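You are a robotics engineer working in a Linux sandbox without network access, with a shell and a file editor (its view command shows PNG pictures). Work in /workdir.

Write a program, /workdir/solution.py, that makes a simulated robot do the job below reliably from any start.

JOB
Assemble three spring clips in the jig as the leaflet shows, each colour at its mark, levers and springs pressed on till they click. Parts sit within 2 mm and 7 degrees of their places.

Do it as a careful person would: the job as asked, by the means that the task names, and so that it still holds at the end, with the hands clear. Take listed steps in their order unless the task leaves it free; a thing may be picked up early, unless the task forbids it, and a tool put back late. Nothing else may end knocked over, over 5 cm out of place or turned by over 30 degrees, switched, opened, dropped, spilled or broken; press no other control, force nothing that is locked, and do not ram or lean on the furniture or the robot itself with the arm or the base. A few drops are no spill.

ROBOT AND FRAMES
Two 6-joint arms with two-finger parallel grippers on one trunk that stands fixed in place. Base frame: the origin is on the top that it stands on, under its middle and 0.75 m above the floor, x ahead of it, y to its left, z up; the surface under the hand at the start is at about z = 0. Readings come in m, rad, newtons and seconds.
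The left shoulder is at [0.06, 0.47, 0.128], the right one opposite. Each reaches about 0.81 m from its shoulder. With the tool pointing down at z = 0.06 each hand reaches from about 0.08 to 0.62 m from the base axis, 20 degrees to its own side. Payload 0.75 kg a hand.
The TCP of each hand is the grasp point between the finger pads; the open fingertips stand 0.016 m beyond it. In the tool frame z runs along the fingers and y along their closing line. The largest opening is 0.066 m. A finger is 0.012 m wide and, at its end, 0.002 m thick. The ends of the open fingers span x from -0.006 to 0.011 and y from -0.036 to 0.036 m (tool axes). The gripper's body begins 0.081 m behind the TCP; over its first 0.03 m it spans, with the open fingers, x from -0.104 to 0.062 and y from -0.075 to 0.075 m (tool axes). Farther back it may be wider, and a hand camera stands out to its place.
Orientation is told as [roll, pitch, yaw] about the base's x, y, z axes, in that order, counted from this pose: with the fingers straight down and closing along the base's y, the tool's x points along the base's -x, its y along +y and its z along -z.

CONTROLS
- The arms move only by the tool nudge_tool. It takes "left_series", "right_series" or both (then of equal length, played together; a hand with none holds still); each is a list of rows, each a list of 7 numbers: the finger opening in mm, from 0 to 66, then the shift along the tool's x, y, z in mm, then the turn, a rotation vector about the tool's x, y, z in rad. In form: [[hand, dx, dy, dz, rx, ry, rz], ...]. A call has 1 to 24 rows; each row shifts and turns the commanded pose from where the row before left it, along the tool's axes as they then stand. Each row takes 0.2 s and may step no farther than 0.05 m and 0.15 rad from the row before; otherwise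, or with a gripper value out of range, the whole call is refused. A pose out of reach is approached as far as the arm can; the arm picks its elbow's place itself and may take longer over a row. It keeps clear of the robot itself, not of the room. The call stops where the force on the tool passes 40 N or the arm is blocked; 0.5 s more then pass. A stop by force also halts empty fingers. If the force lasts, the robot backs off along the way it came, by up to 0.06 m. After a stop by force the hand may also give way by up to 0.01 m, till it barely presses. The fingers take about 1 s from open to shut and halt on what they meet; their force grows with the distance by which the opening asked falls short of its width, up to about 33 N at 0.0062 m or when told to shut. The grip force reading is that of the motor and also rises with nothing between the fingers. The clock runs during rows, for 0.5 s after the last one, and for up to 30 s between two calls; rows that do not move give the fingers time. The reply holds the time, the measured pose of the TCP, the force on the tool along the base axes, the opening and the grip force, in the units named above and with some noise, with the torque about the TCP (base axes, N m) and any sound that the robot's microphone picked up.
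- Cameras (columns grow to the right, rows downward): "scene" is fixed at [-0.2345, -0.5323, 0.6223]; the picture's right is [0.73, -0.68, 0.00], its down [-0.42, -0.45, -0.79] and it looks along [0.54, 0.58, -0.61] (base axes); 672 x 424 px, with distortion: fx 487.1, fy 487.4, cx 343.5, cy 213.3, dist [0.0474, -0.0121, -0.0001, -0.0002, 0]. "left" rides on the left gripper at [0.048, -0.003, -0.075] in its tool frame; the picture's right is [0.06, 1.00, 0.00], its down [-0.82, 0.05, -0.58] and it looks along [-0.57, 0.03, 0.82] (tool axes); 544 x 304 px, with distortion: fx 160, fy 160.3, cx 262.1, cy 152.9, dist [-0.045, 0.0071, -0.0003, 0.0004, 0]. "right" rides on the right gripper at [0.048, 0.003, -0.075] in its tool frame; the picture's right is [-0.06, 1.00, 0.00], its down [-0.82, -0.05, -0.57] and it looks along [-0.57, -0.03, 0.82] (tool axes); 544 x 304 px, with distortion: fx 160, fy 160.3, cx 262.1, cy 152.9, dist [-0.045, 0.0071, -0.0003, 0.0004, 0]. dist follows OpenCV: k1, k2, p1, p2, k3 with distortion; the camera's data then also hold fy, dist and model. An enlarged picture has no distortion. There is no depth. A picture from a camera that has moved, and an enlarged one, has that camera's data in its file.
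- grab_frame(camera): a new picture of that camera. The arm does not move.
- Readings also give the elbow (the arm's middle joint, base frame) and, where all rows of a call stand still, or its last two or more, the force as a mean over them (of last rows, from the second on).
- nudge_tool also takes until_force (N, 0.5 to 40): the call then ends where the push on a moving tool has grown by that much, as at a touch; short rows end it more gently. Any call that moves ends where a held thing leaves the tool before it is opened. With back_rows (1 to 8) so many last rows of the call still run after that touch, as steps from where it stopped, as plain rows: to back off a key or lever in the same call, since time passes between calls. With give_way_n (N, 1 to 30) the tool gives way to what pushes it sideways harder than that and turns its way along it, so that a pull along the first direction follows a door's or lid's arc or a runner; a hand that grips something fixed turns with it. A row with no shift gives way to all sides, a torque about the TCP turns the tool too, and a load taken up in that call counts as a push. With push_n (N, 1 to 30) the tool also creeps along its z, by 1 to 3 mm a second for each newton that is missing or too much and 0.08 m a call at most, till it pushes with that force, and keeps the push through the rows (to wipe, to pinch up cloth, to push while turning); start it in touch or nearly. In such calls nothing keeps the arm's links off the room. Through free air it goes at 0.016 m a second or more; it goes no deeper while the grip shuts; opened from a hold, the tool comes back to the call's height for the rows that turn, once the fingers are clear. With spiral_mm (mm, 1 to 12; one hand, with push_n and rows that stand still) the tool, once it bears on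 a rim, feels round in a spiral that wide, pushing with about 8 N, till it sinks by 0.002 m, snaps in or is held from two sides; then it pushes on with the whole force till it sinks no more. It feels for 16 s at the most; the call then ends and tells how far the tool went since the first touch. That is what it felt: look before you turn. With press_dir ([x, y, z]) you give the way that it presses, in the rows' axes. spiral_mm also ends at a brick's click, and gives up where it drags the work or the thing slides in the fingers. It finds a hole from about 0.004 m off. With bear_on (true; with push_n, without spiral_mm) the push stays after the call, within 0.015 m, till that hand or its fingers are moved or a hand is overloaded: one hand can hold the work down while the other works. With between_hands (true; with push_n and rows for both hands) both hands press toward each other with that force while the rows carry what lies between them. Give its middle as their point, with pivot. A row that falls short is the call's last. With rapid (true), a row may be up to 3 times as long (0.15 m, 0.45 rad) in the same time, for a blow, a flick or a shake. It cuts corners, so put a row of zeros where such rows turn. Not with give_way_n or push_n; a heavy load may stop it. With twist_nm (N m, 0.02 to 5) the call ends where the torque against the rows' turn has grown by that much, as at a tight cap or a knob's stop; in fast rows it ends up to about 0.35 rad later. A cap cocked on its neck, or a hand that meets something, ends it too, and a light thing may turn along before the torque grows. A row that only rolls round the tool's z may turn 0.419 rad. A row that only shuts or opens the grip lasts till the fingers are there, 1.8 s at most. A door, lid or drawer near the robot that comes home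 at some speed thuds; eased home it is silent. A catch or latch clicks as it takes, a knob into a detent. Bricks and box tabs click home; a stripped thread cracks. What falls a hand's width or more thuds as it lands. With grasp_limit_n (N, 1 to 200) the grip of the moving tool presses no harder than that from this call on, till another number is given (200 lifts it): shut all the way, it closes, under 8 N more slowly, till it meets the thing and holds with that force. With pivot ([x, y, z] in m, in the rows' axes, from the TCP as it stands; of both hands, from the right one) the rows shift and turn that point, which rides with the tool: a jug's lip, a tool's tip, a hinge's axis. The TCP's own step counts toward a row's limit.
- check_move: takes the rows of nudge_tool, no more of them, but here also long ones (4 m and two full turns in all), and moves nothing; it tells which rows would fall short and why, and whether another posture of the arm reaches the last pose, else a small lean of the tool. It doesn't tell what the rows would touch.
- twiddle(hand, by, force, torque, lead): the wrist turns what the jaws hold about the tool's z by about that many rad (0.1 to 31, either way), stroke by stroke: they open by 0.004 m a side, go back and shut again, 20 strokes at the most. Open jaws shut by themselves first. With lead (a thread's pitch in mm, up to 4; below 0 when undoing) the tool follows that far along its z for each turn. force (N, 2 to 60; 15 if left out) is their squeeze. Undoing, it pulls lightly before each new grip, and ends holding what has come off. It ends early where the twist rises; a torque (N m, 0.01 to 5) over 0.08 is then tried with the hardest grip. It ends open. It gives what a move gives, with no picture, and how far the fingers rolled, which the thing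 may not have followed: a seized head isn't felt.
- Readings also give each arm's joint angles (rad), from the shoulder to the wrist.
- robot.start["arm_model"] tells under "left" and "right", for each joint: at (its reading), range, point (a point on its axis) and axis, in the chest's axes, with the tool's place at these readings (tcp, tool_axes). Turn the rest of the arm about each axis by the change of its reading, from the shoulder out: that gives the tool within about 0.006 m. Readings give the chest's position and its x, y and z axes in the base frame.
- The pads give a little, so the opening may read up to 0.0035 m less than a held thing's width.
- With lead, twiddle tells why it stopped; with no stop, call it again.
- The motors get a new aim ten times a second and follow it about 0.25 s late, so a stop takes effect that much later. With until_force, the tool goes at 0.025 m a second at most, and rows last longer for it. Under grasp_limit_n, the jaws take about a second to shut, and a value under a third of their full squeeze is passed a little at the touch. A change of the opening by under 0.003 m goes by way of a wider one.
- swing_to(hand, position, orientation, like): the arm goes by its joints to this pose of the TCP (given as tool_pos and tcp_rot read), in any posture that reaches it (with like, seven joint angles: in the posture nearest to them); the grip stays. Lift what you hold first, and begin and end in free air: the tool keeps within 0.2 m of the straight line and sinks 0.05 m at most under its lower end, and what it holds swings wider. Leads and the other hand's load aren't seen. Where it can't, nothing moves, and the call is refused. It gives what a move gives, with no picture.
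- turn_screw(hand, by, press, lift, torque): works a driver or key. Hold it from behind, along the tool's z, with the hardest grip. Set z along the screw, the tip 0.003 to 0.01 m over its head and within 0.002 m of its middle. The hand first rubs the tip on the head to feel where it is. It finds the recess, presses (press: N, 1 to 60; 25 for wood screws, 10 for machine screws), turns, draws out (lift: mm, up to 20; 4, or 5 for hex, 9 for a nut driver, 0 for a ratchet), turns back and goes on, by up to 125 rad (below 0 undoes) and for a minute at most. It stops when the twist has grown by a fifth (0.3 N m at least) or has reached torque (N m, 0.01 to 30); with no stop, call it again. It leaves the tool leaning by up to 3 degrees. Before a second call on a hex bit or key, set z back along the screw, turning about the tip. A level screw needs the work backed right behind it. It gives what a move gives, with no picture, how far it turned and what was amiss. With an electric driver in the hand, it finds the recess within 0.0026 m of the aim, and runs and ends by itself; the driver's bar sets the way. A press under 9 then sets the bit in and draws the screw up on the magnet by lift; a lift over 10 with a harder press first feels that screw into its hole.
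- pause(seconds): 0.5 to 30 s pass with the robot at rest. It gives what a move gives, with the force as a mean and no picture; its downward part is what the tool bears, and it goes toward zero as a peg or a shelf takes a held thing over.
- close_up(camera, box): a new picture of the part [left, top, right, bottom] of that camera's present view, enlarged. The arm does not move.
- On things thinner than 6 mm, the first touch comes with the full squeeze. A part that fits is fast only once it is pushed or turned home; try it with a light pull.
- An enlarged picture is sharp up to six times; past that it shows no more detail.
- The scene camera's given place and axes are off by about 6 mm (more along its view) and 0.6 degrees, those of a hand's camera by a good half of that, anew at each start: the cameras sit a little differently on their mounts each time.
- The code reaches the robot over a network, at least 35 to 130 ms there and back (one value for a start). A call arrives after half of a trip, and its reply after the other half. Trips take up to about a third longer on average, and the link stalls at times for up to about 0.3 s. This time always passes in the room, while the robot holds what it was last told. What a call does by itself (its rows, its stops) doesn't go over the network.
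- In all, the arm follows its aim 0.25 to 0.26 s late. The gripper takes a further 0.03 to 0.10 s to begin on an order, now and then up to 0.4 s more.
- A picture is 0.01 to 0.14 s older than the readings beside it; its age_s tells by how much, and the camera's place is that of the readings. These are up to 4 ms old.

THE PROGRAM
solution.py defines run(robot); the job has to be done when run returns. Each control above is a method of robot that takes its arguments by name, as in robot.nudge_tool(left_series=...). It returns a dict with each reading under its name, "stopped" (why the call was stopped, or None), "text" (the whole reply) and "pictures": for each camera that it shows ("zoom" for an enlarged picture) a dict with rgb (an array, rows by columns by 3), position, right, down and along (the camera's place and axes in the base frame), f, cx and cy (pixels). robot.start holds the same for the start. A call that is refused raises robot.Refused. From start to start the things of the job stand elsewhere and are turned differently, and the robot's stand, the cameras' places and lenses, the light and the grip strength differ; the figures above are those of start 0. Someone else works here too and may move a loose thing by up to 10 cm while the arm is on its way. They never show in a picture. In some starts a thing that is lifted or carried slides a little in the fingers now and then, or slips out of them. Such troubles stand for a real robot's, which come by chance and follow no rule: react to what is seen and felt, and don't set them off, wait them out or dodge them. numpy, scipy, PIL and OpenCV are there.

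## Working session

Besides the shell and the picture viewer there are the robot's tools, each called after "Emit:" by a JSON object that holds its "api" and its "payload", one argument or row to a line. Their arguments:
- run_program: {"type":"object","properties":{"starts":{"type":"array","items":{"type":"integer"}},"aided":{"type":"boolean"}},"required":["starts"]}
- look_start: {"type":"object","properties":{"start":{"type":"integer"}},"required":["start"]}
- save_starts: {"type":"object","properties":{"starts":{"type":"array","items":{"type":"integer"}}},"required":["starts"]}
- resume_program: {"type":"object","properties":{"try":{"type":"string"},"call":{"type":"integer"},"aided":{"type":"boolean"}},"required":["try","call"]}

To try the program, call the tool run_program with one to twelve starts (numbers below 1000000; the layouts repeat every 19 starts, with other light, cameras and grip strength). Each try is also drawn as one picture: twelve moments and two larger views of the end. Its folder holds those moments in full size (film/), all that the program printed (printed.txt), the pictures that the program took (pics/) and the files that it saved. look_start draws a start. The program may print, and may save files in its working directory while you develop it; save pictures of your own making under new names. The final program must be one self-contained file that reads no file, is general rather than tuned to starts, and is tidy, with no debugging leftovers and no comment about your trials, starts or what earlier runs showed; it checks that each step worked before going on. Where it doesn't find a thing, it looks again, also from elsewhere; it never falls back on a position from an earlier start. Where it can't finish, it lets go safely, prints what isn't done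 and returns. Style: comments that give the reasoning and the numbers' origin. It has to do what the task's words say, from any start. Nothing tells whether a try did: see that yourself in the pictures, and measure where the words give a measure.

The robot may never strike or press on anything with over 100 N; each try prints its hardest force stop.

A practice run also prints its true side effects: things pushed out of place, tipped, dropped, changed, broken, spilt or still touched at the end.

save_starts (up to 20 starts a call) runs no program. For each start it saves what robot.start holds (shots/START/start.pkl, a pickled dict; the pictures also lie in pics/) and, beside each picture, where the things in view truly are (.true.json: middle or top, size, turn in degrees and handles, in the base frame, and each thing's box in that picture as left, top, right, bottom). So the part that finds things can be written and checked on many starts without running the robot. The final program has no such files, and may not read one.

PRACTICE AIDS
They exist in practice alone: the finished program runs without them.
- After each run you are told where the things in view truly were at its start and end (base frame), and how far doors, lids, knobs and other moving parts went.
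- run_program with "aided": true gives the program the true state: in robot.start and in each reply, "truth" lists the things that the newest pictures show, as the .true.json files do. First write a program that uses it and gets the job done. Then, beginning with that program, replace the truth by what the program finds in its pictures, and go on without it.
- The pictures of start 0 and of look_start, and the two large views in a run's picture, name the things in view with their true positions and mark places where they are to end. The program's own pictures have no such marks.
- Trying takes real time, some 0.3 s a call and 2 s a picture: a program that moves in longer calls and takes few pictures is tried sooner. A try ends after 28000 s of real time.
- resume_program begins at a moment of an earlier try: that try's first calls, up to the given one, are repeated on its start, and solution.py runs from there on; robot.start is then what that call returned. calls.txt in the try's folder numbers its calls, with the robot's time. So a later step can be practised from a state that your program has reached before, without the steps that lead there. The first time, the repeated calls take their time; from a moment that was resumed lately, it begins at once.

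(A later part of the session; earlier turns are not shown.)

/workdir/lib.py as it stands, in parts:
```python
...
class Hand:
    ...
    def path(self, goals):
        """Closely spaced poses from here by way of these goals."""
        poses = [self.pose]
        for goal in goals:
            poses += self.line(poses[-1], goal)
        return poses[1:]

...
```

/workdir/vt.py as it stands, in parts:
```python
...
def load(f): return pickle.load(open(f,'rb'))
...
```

View /workdir/v/s325.png

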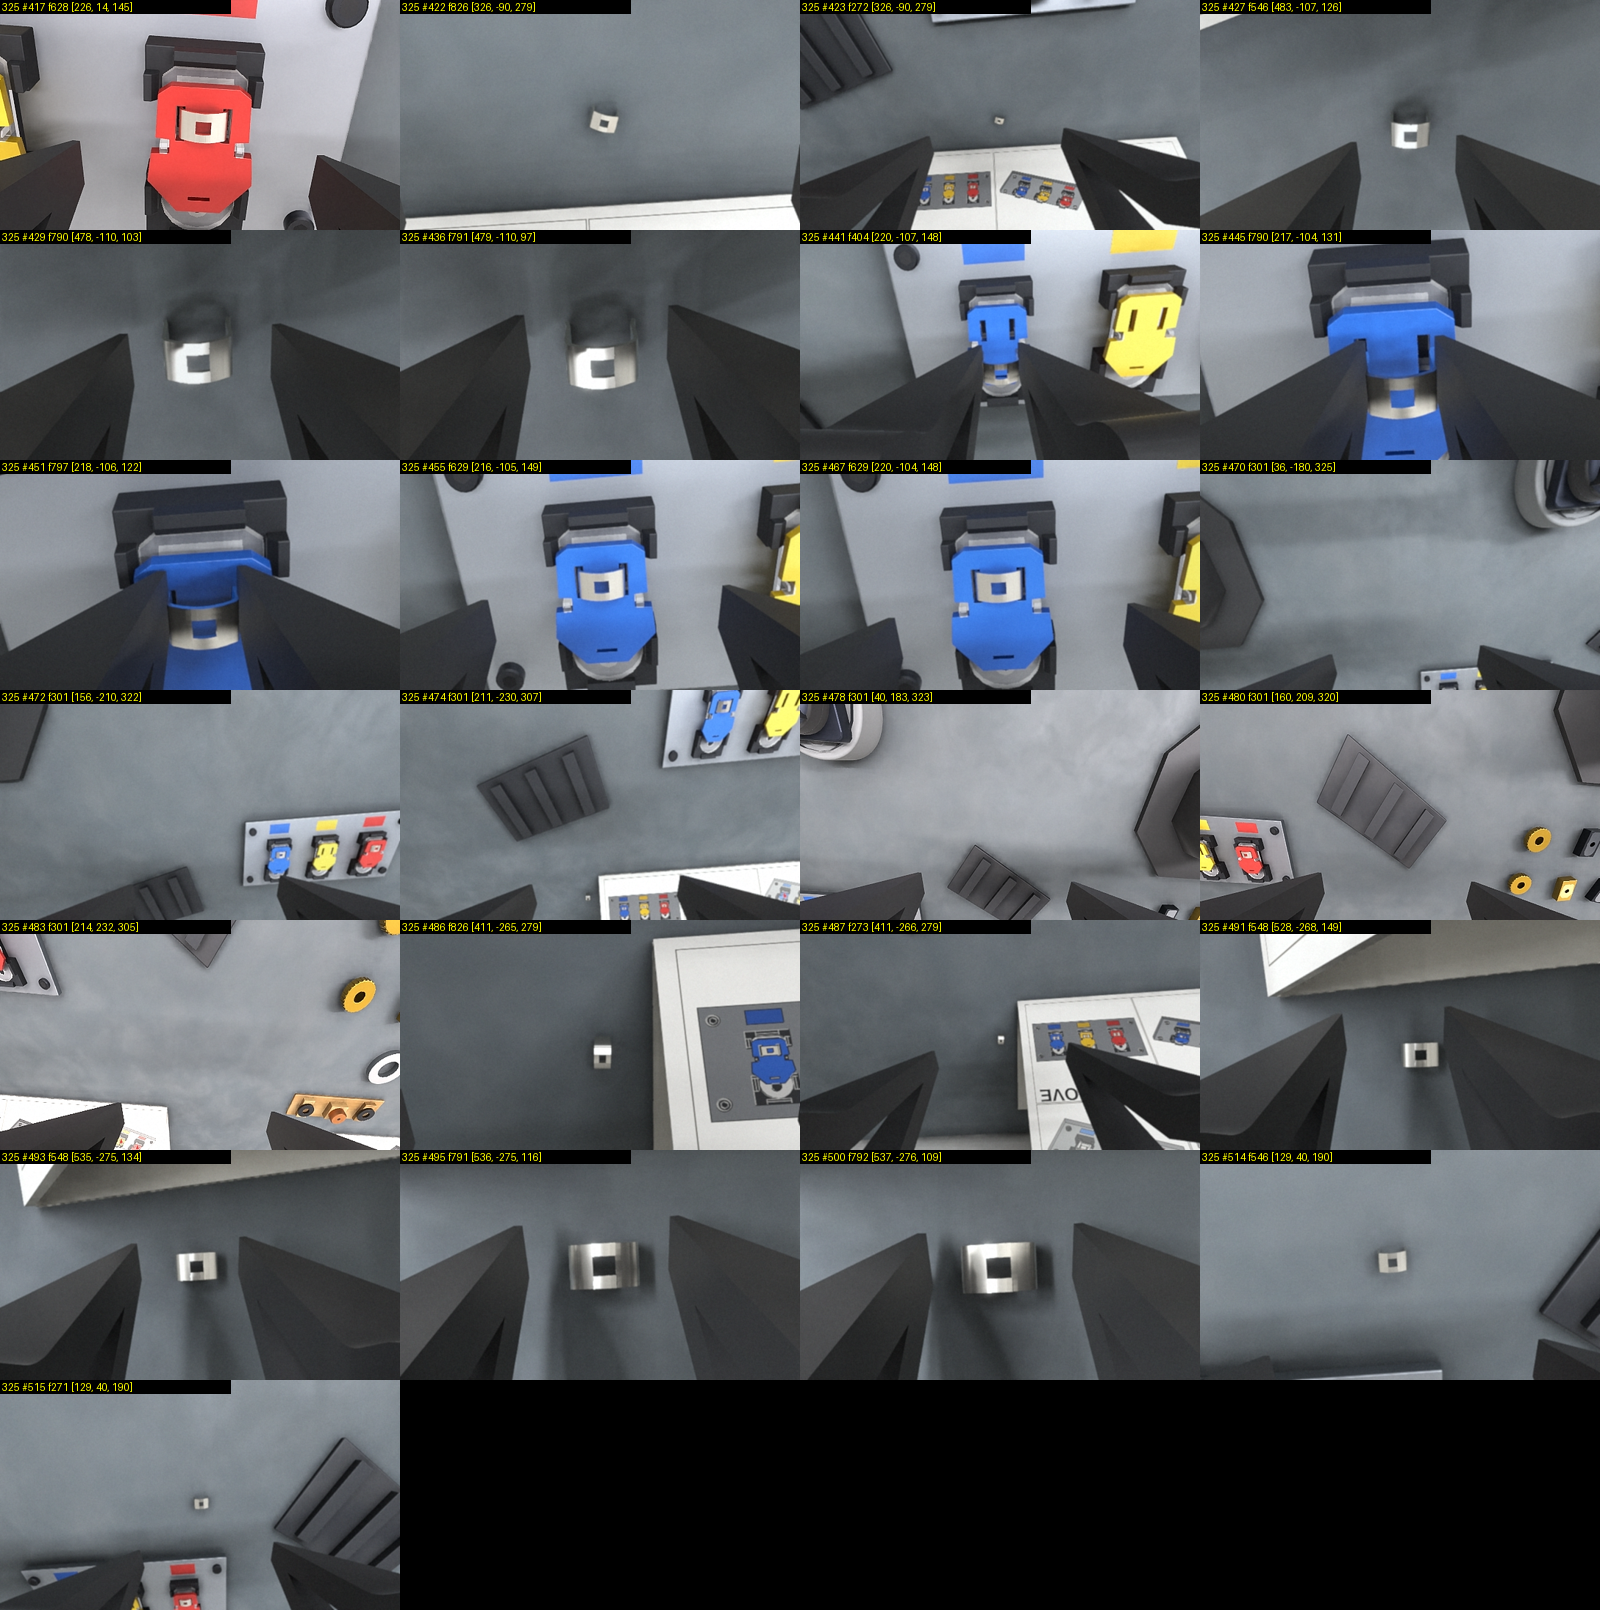

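View /workdir/v/s333.png

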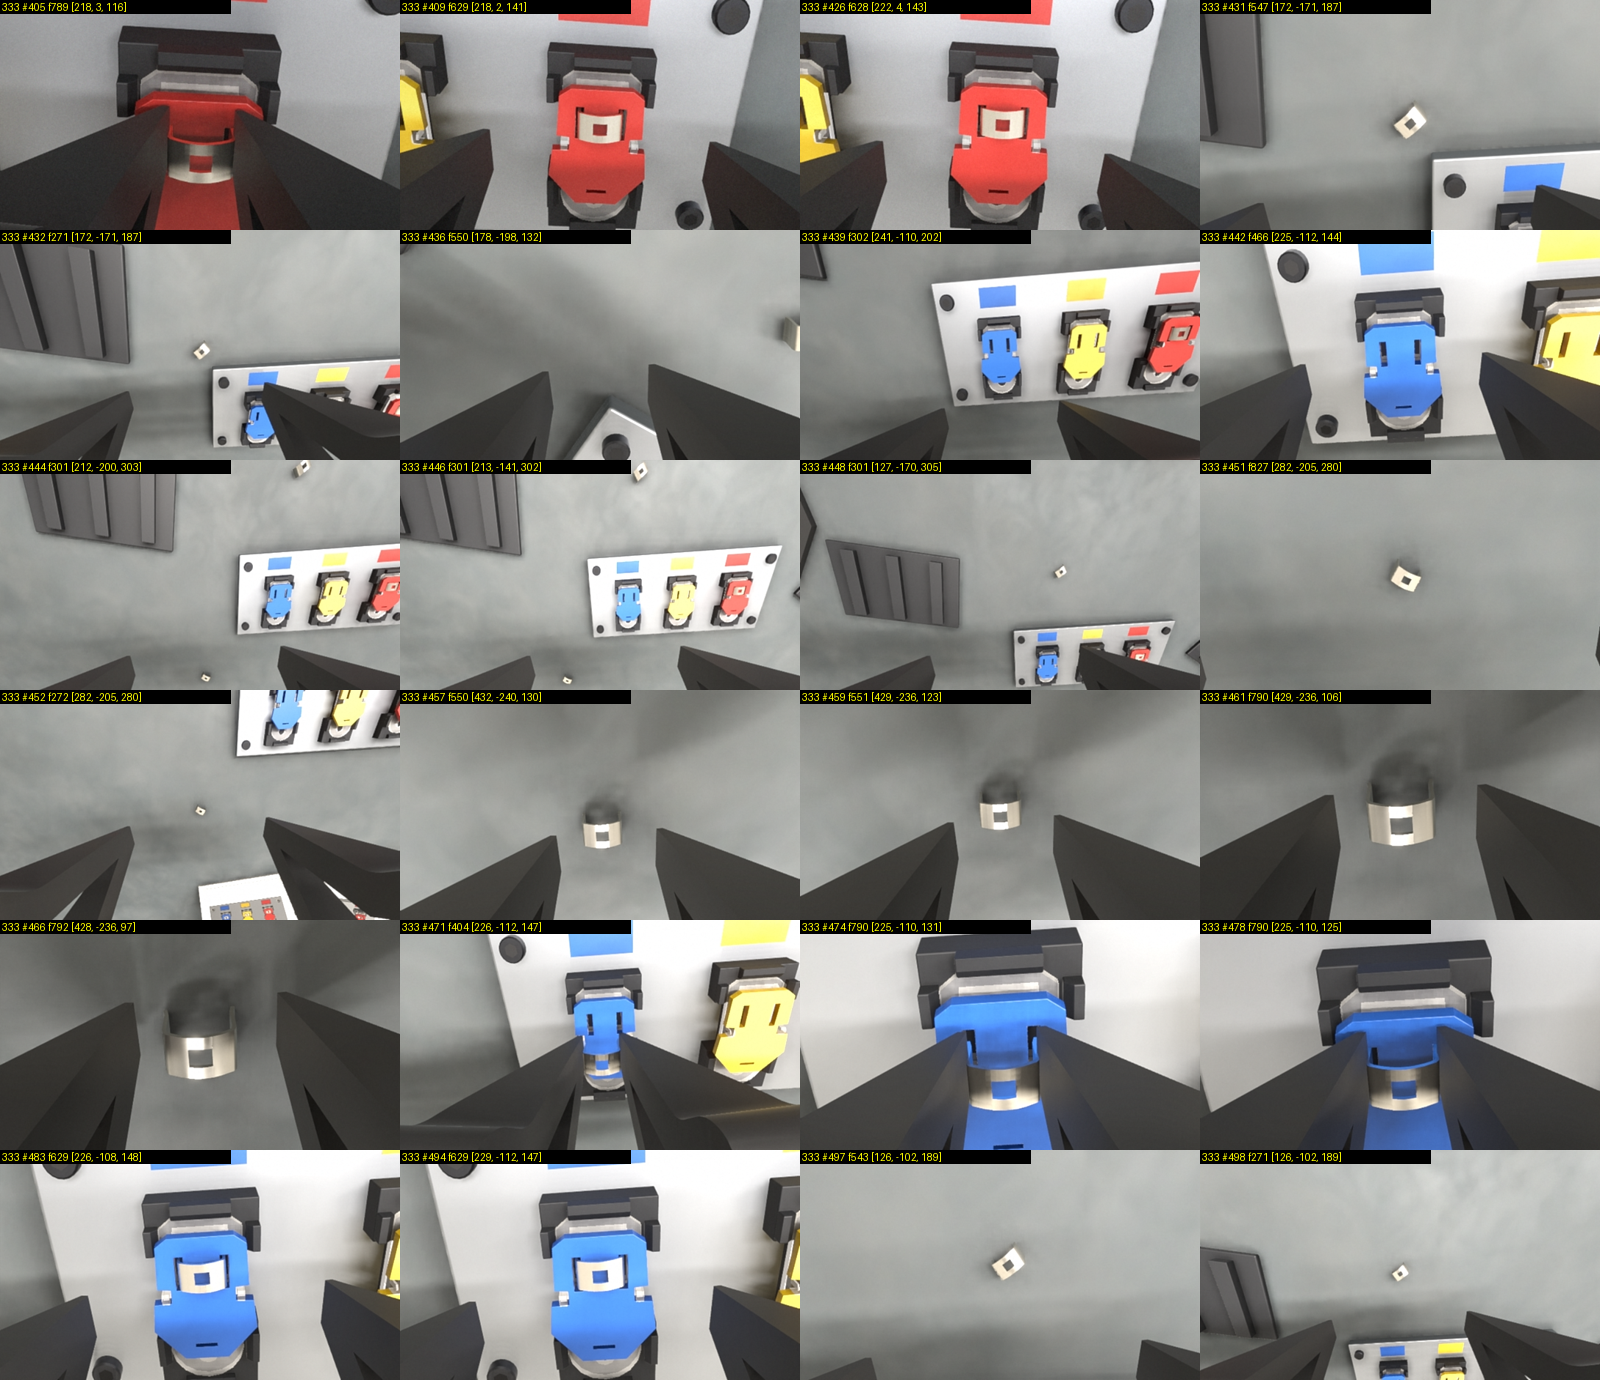

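View /workdir/v/s335.png

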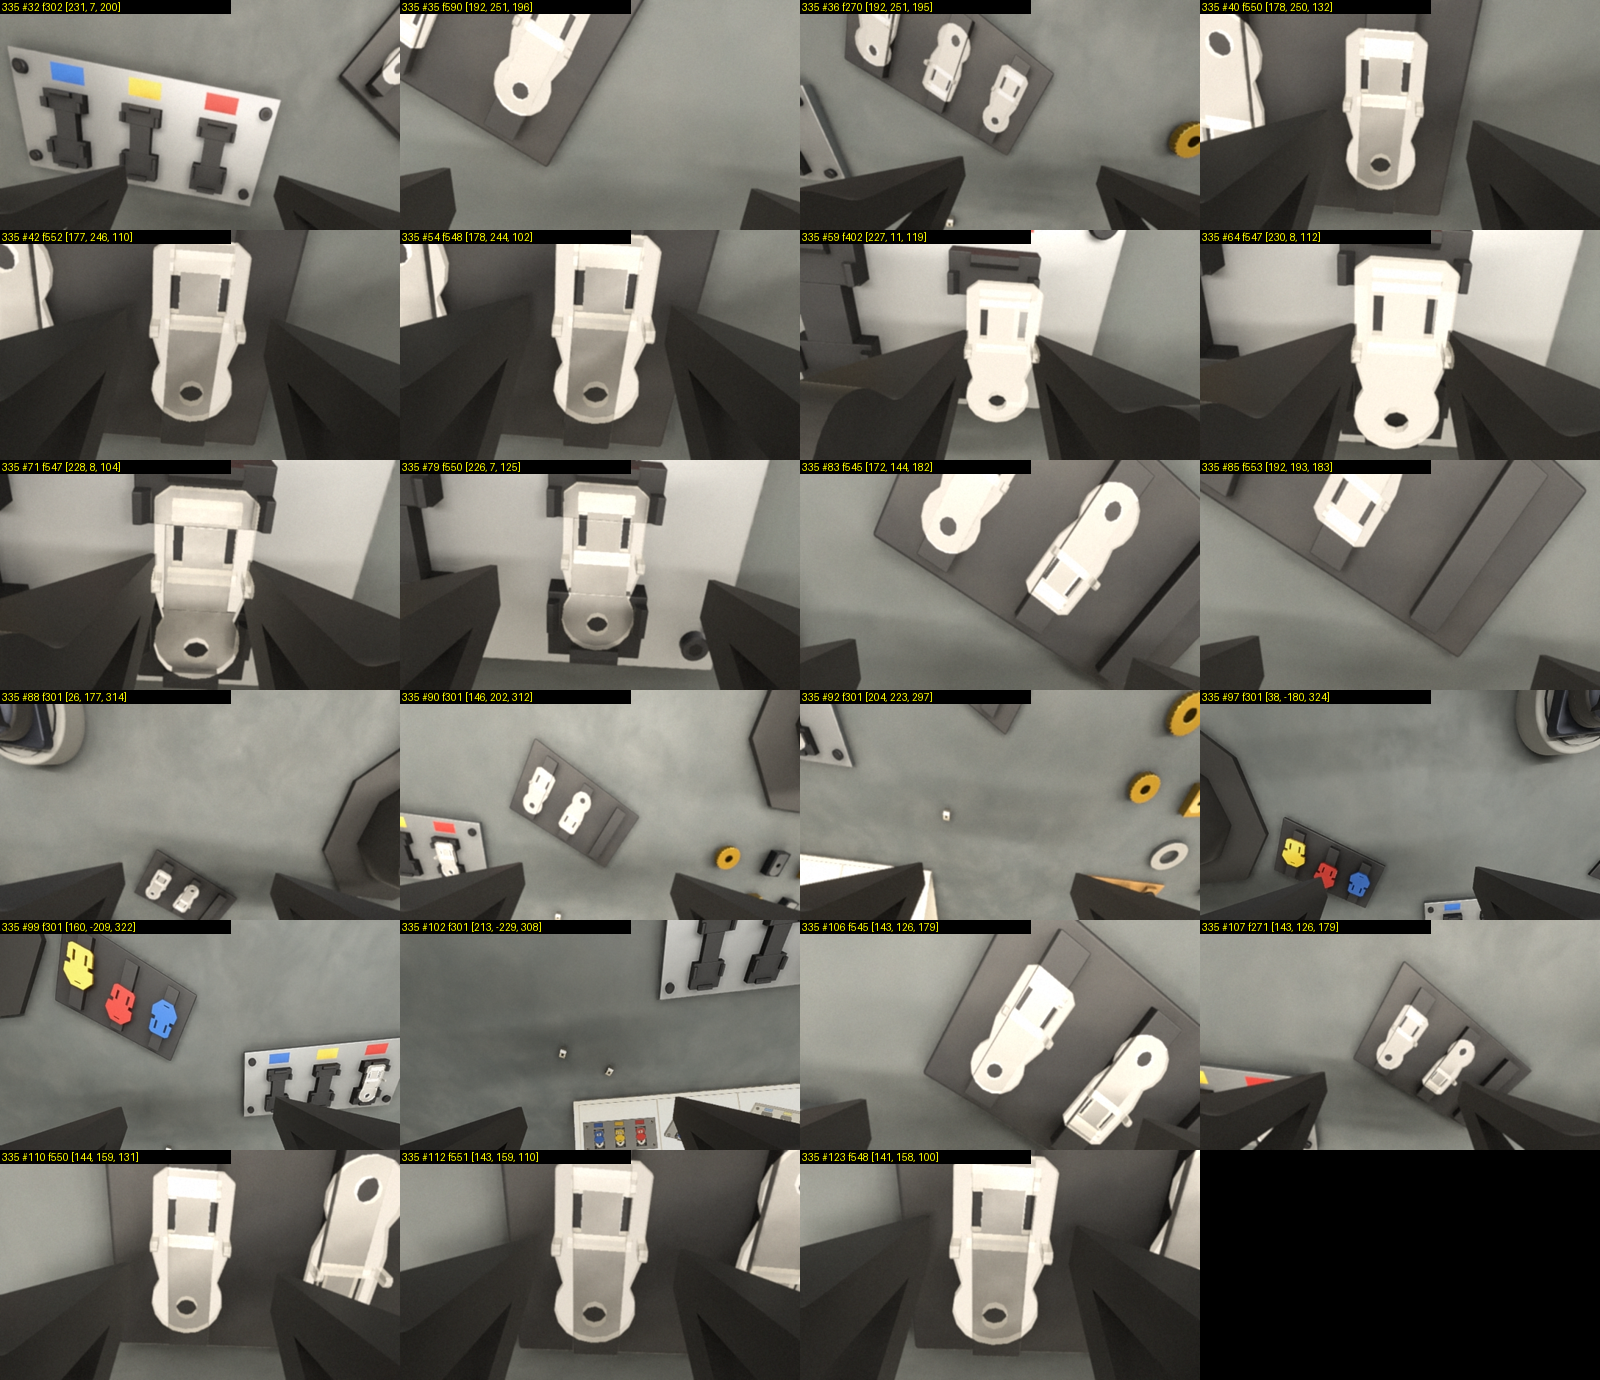

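```bash
cd /workdir && python - <<'E'
import glob,json,os
for d in sorted(glob.glob('runs/047_start*')):
    rows=[]
    for f in sorted(glob.glob(d+'/pics/*_zoom.json')):
        j=json.load(open(f)); rows.append((int(os.path.basename(f).split('_')[0]),j['f'],j['position'][2]))
    rows.sort()
    print(d[-3:], 'jig re-looks:',[n for n,f,z in rows if 295<f<308 and z<0.24 and n>36], '| arrivals over a nest with a part:',len([n for n,f,z in rows if 395<f<410]))
E
```

```text
324 jig re-looks: [] | arrivals over a nest with a part: 9
325 jig re-looks: [] | arrivals over a nest with a part: 9
326 jig re-looks: [] | arrivals over a nest with a part: 9
327 jig re-looks: [] | arrivals over a nest with a part: 9
328 jig re-looks: [] | arrivals over a nest with a part: 9
329 jig re-looks: [] | arrivals over a nest with a part: 9
330 jig re-looks: [] | arrivals over a nest with a part: 9
331 jig re-looks: [] | arrivals over a nest with a part: 9
332 jig re-looks: [] | arrivals over a nest with a part: 9
333 jig re-looks: [439] | arrivals over a nest with a part: 9
334 jig re-looks: [] | arrivals over a nest with a part: 9
335 jig re-looks: [] | arrivals over a nest with a part: 9
```

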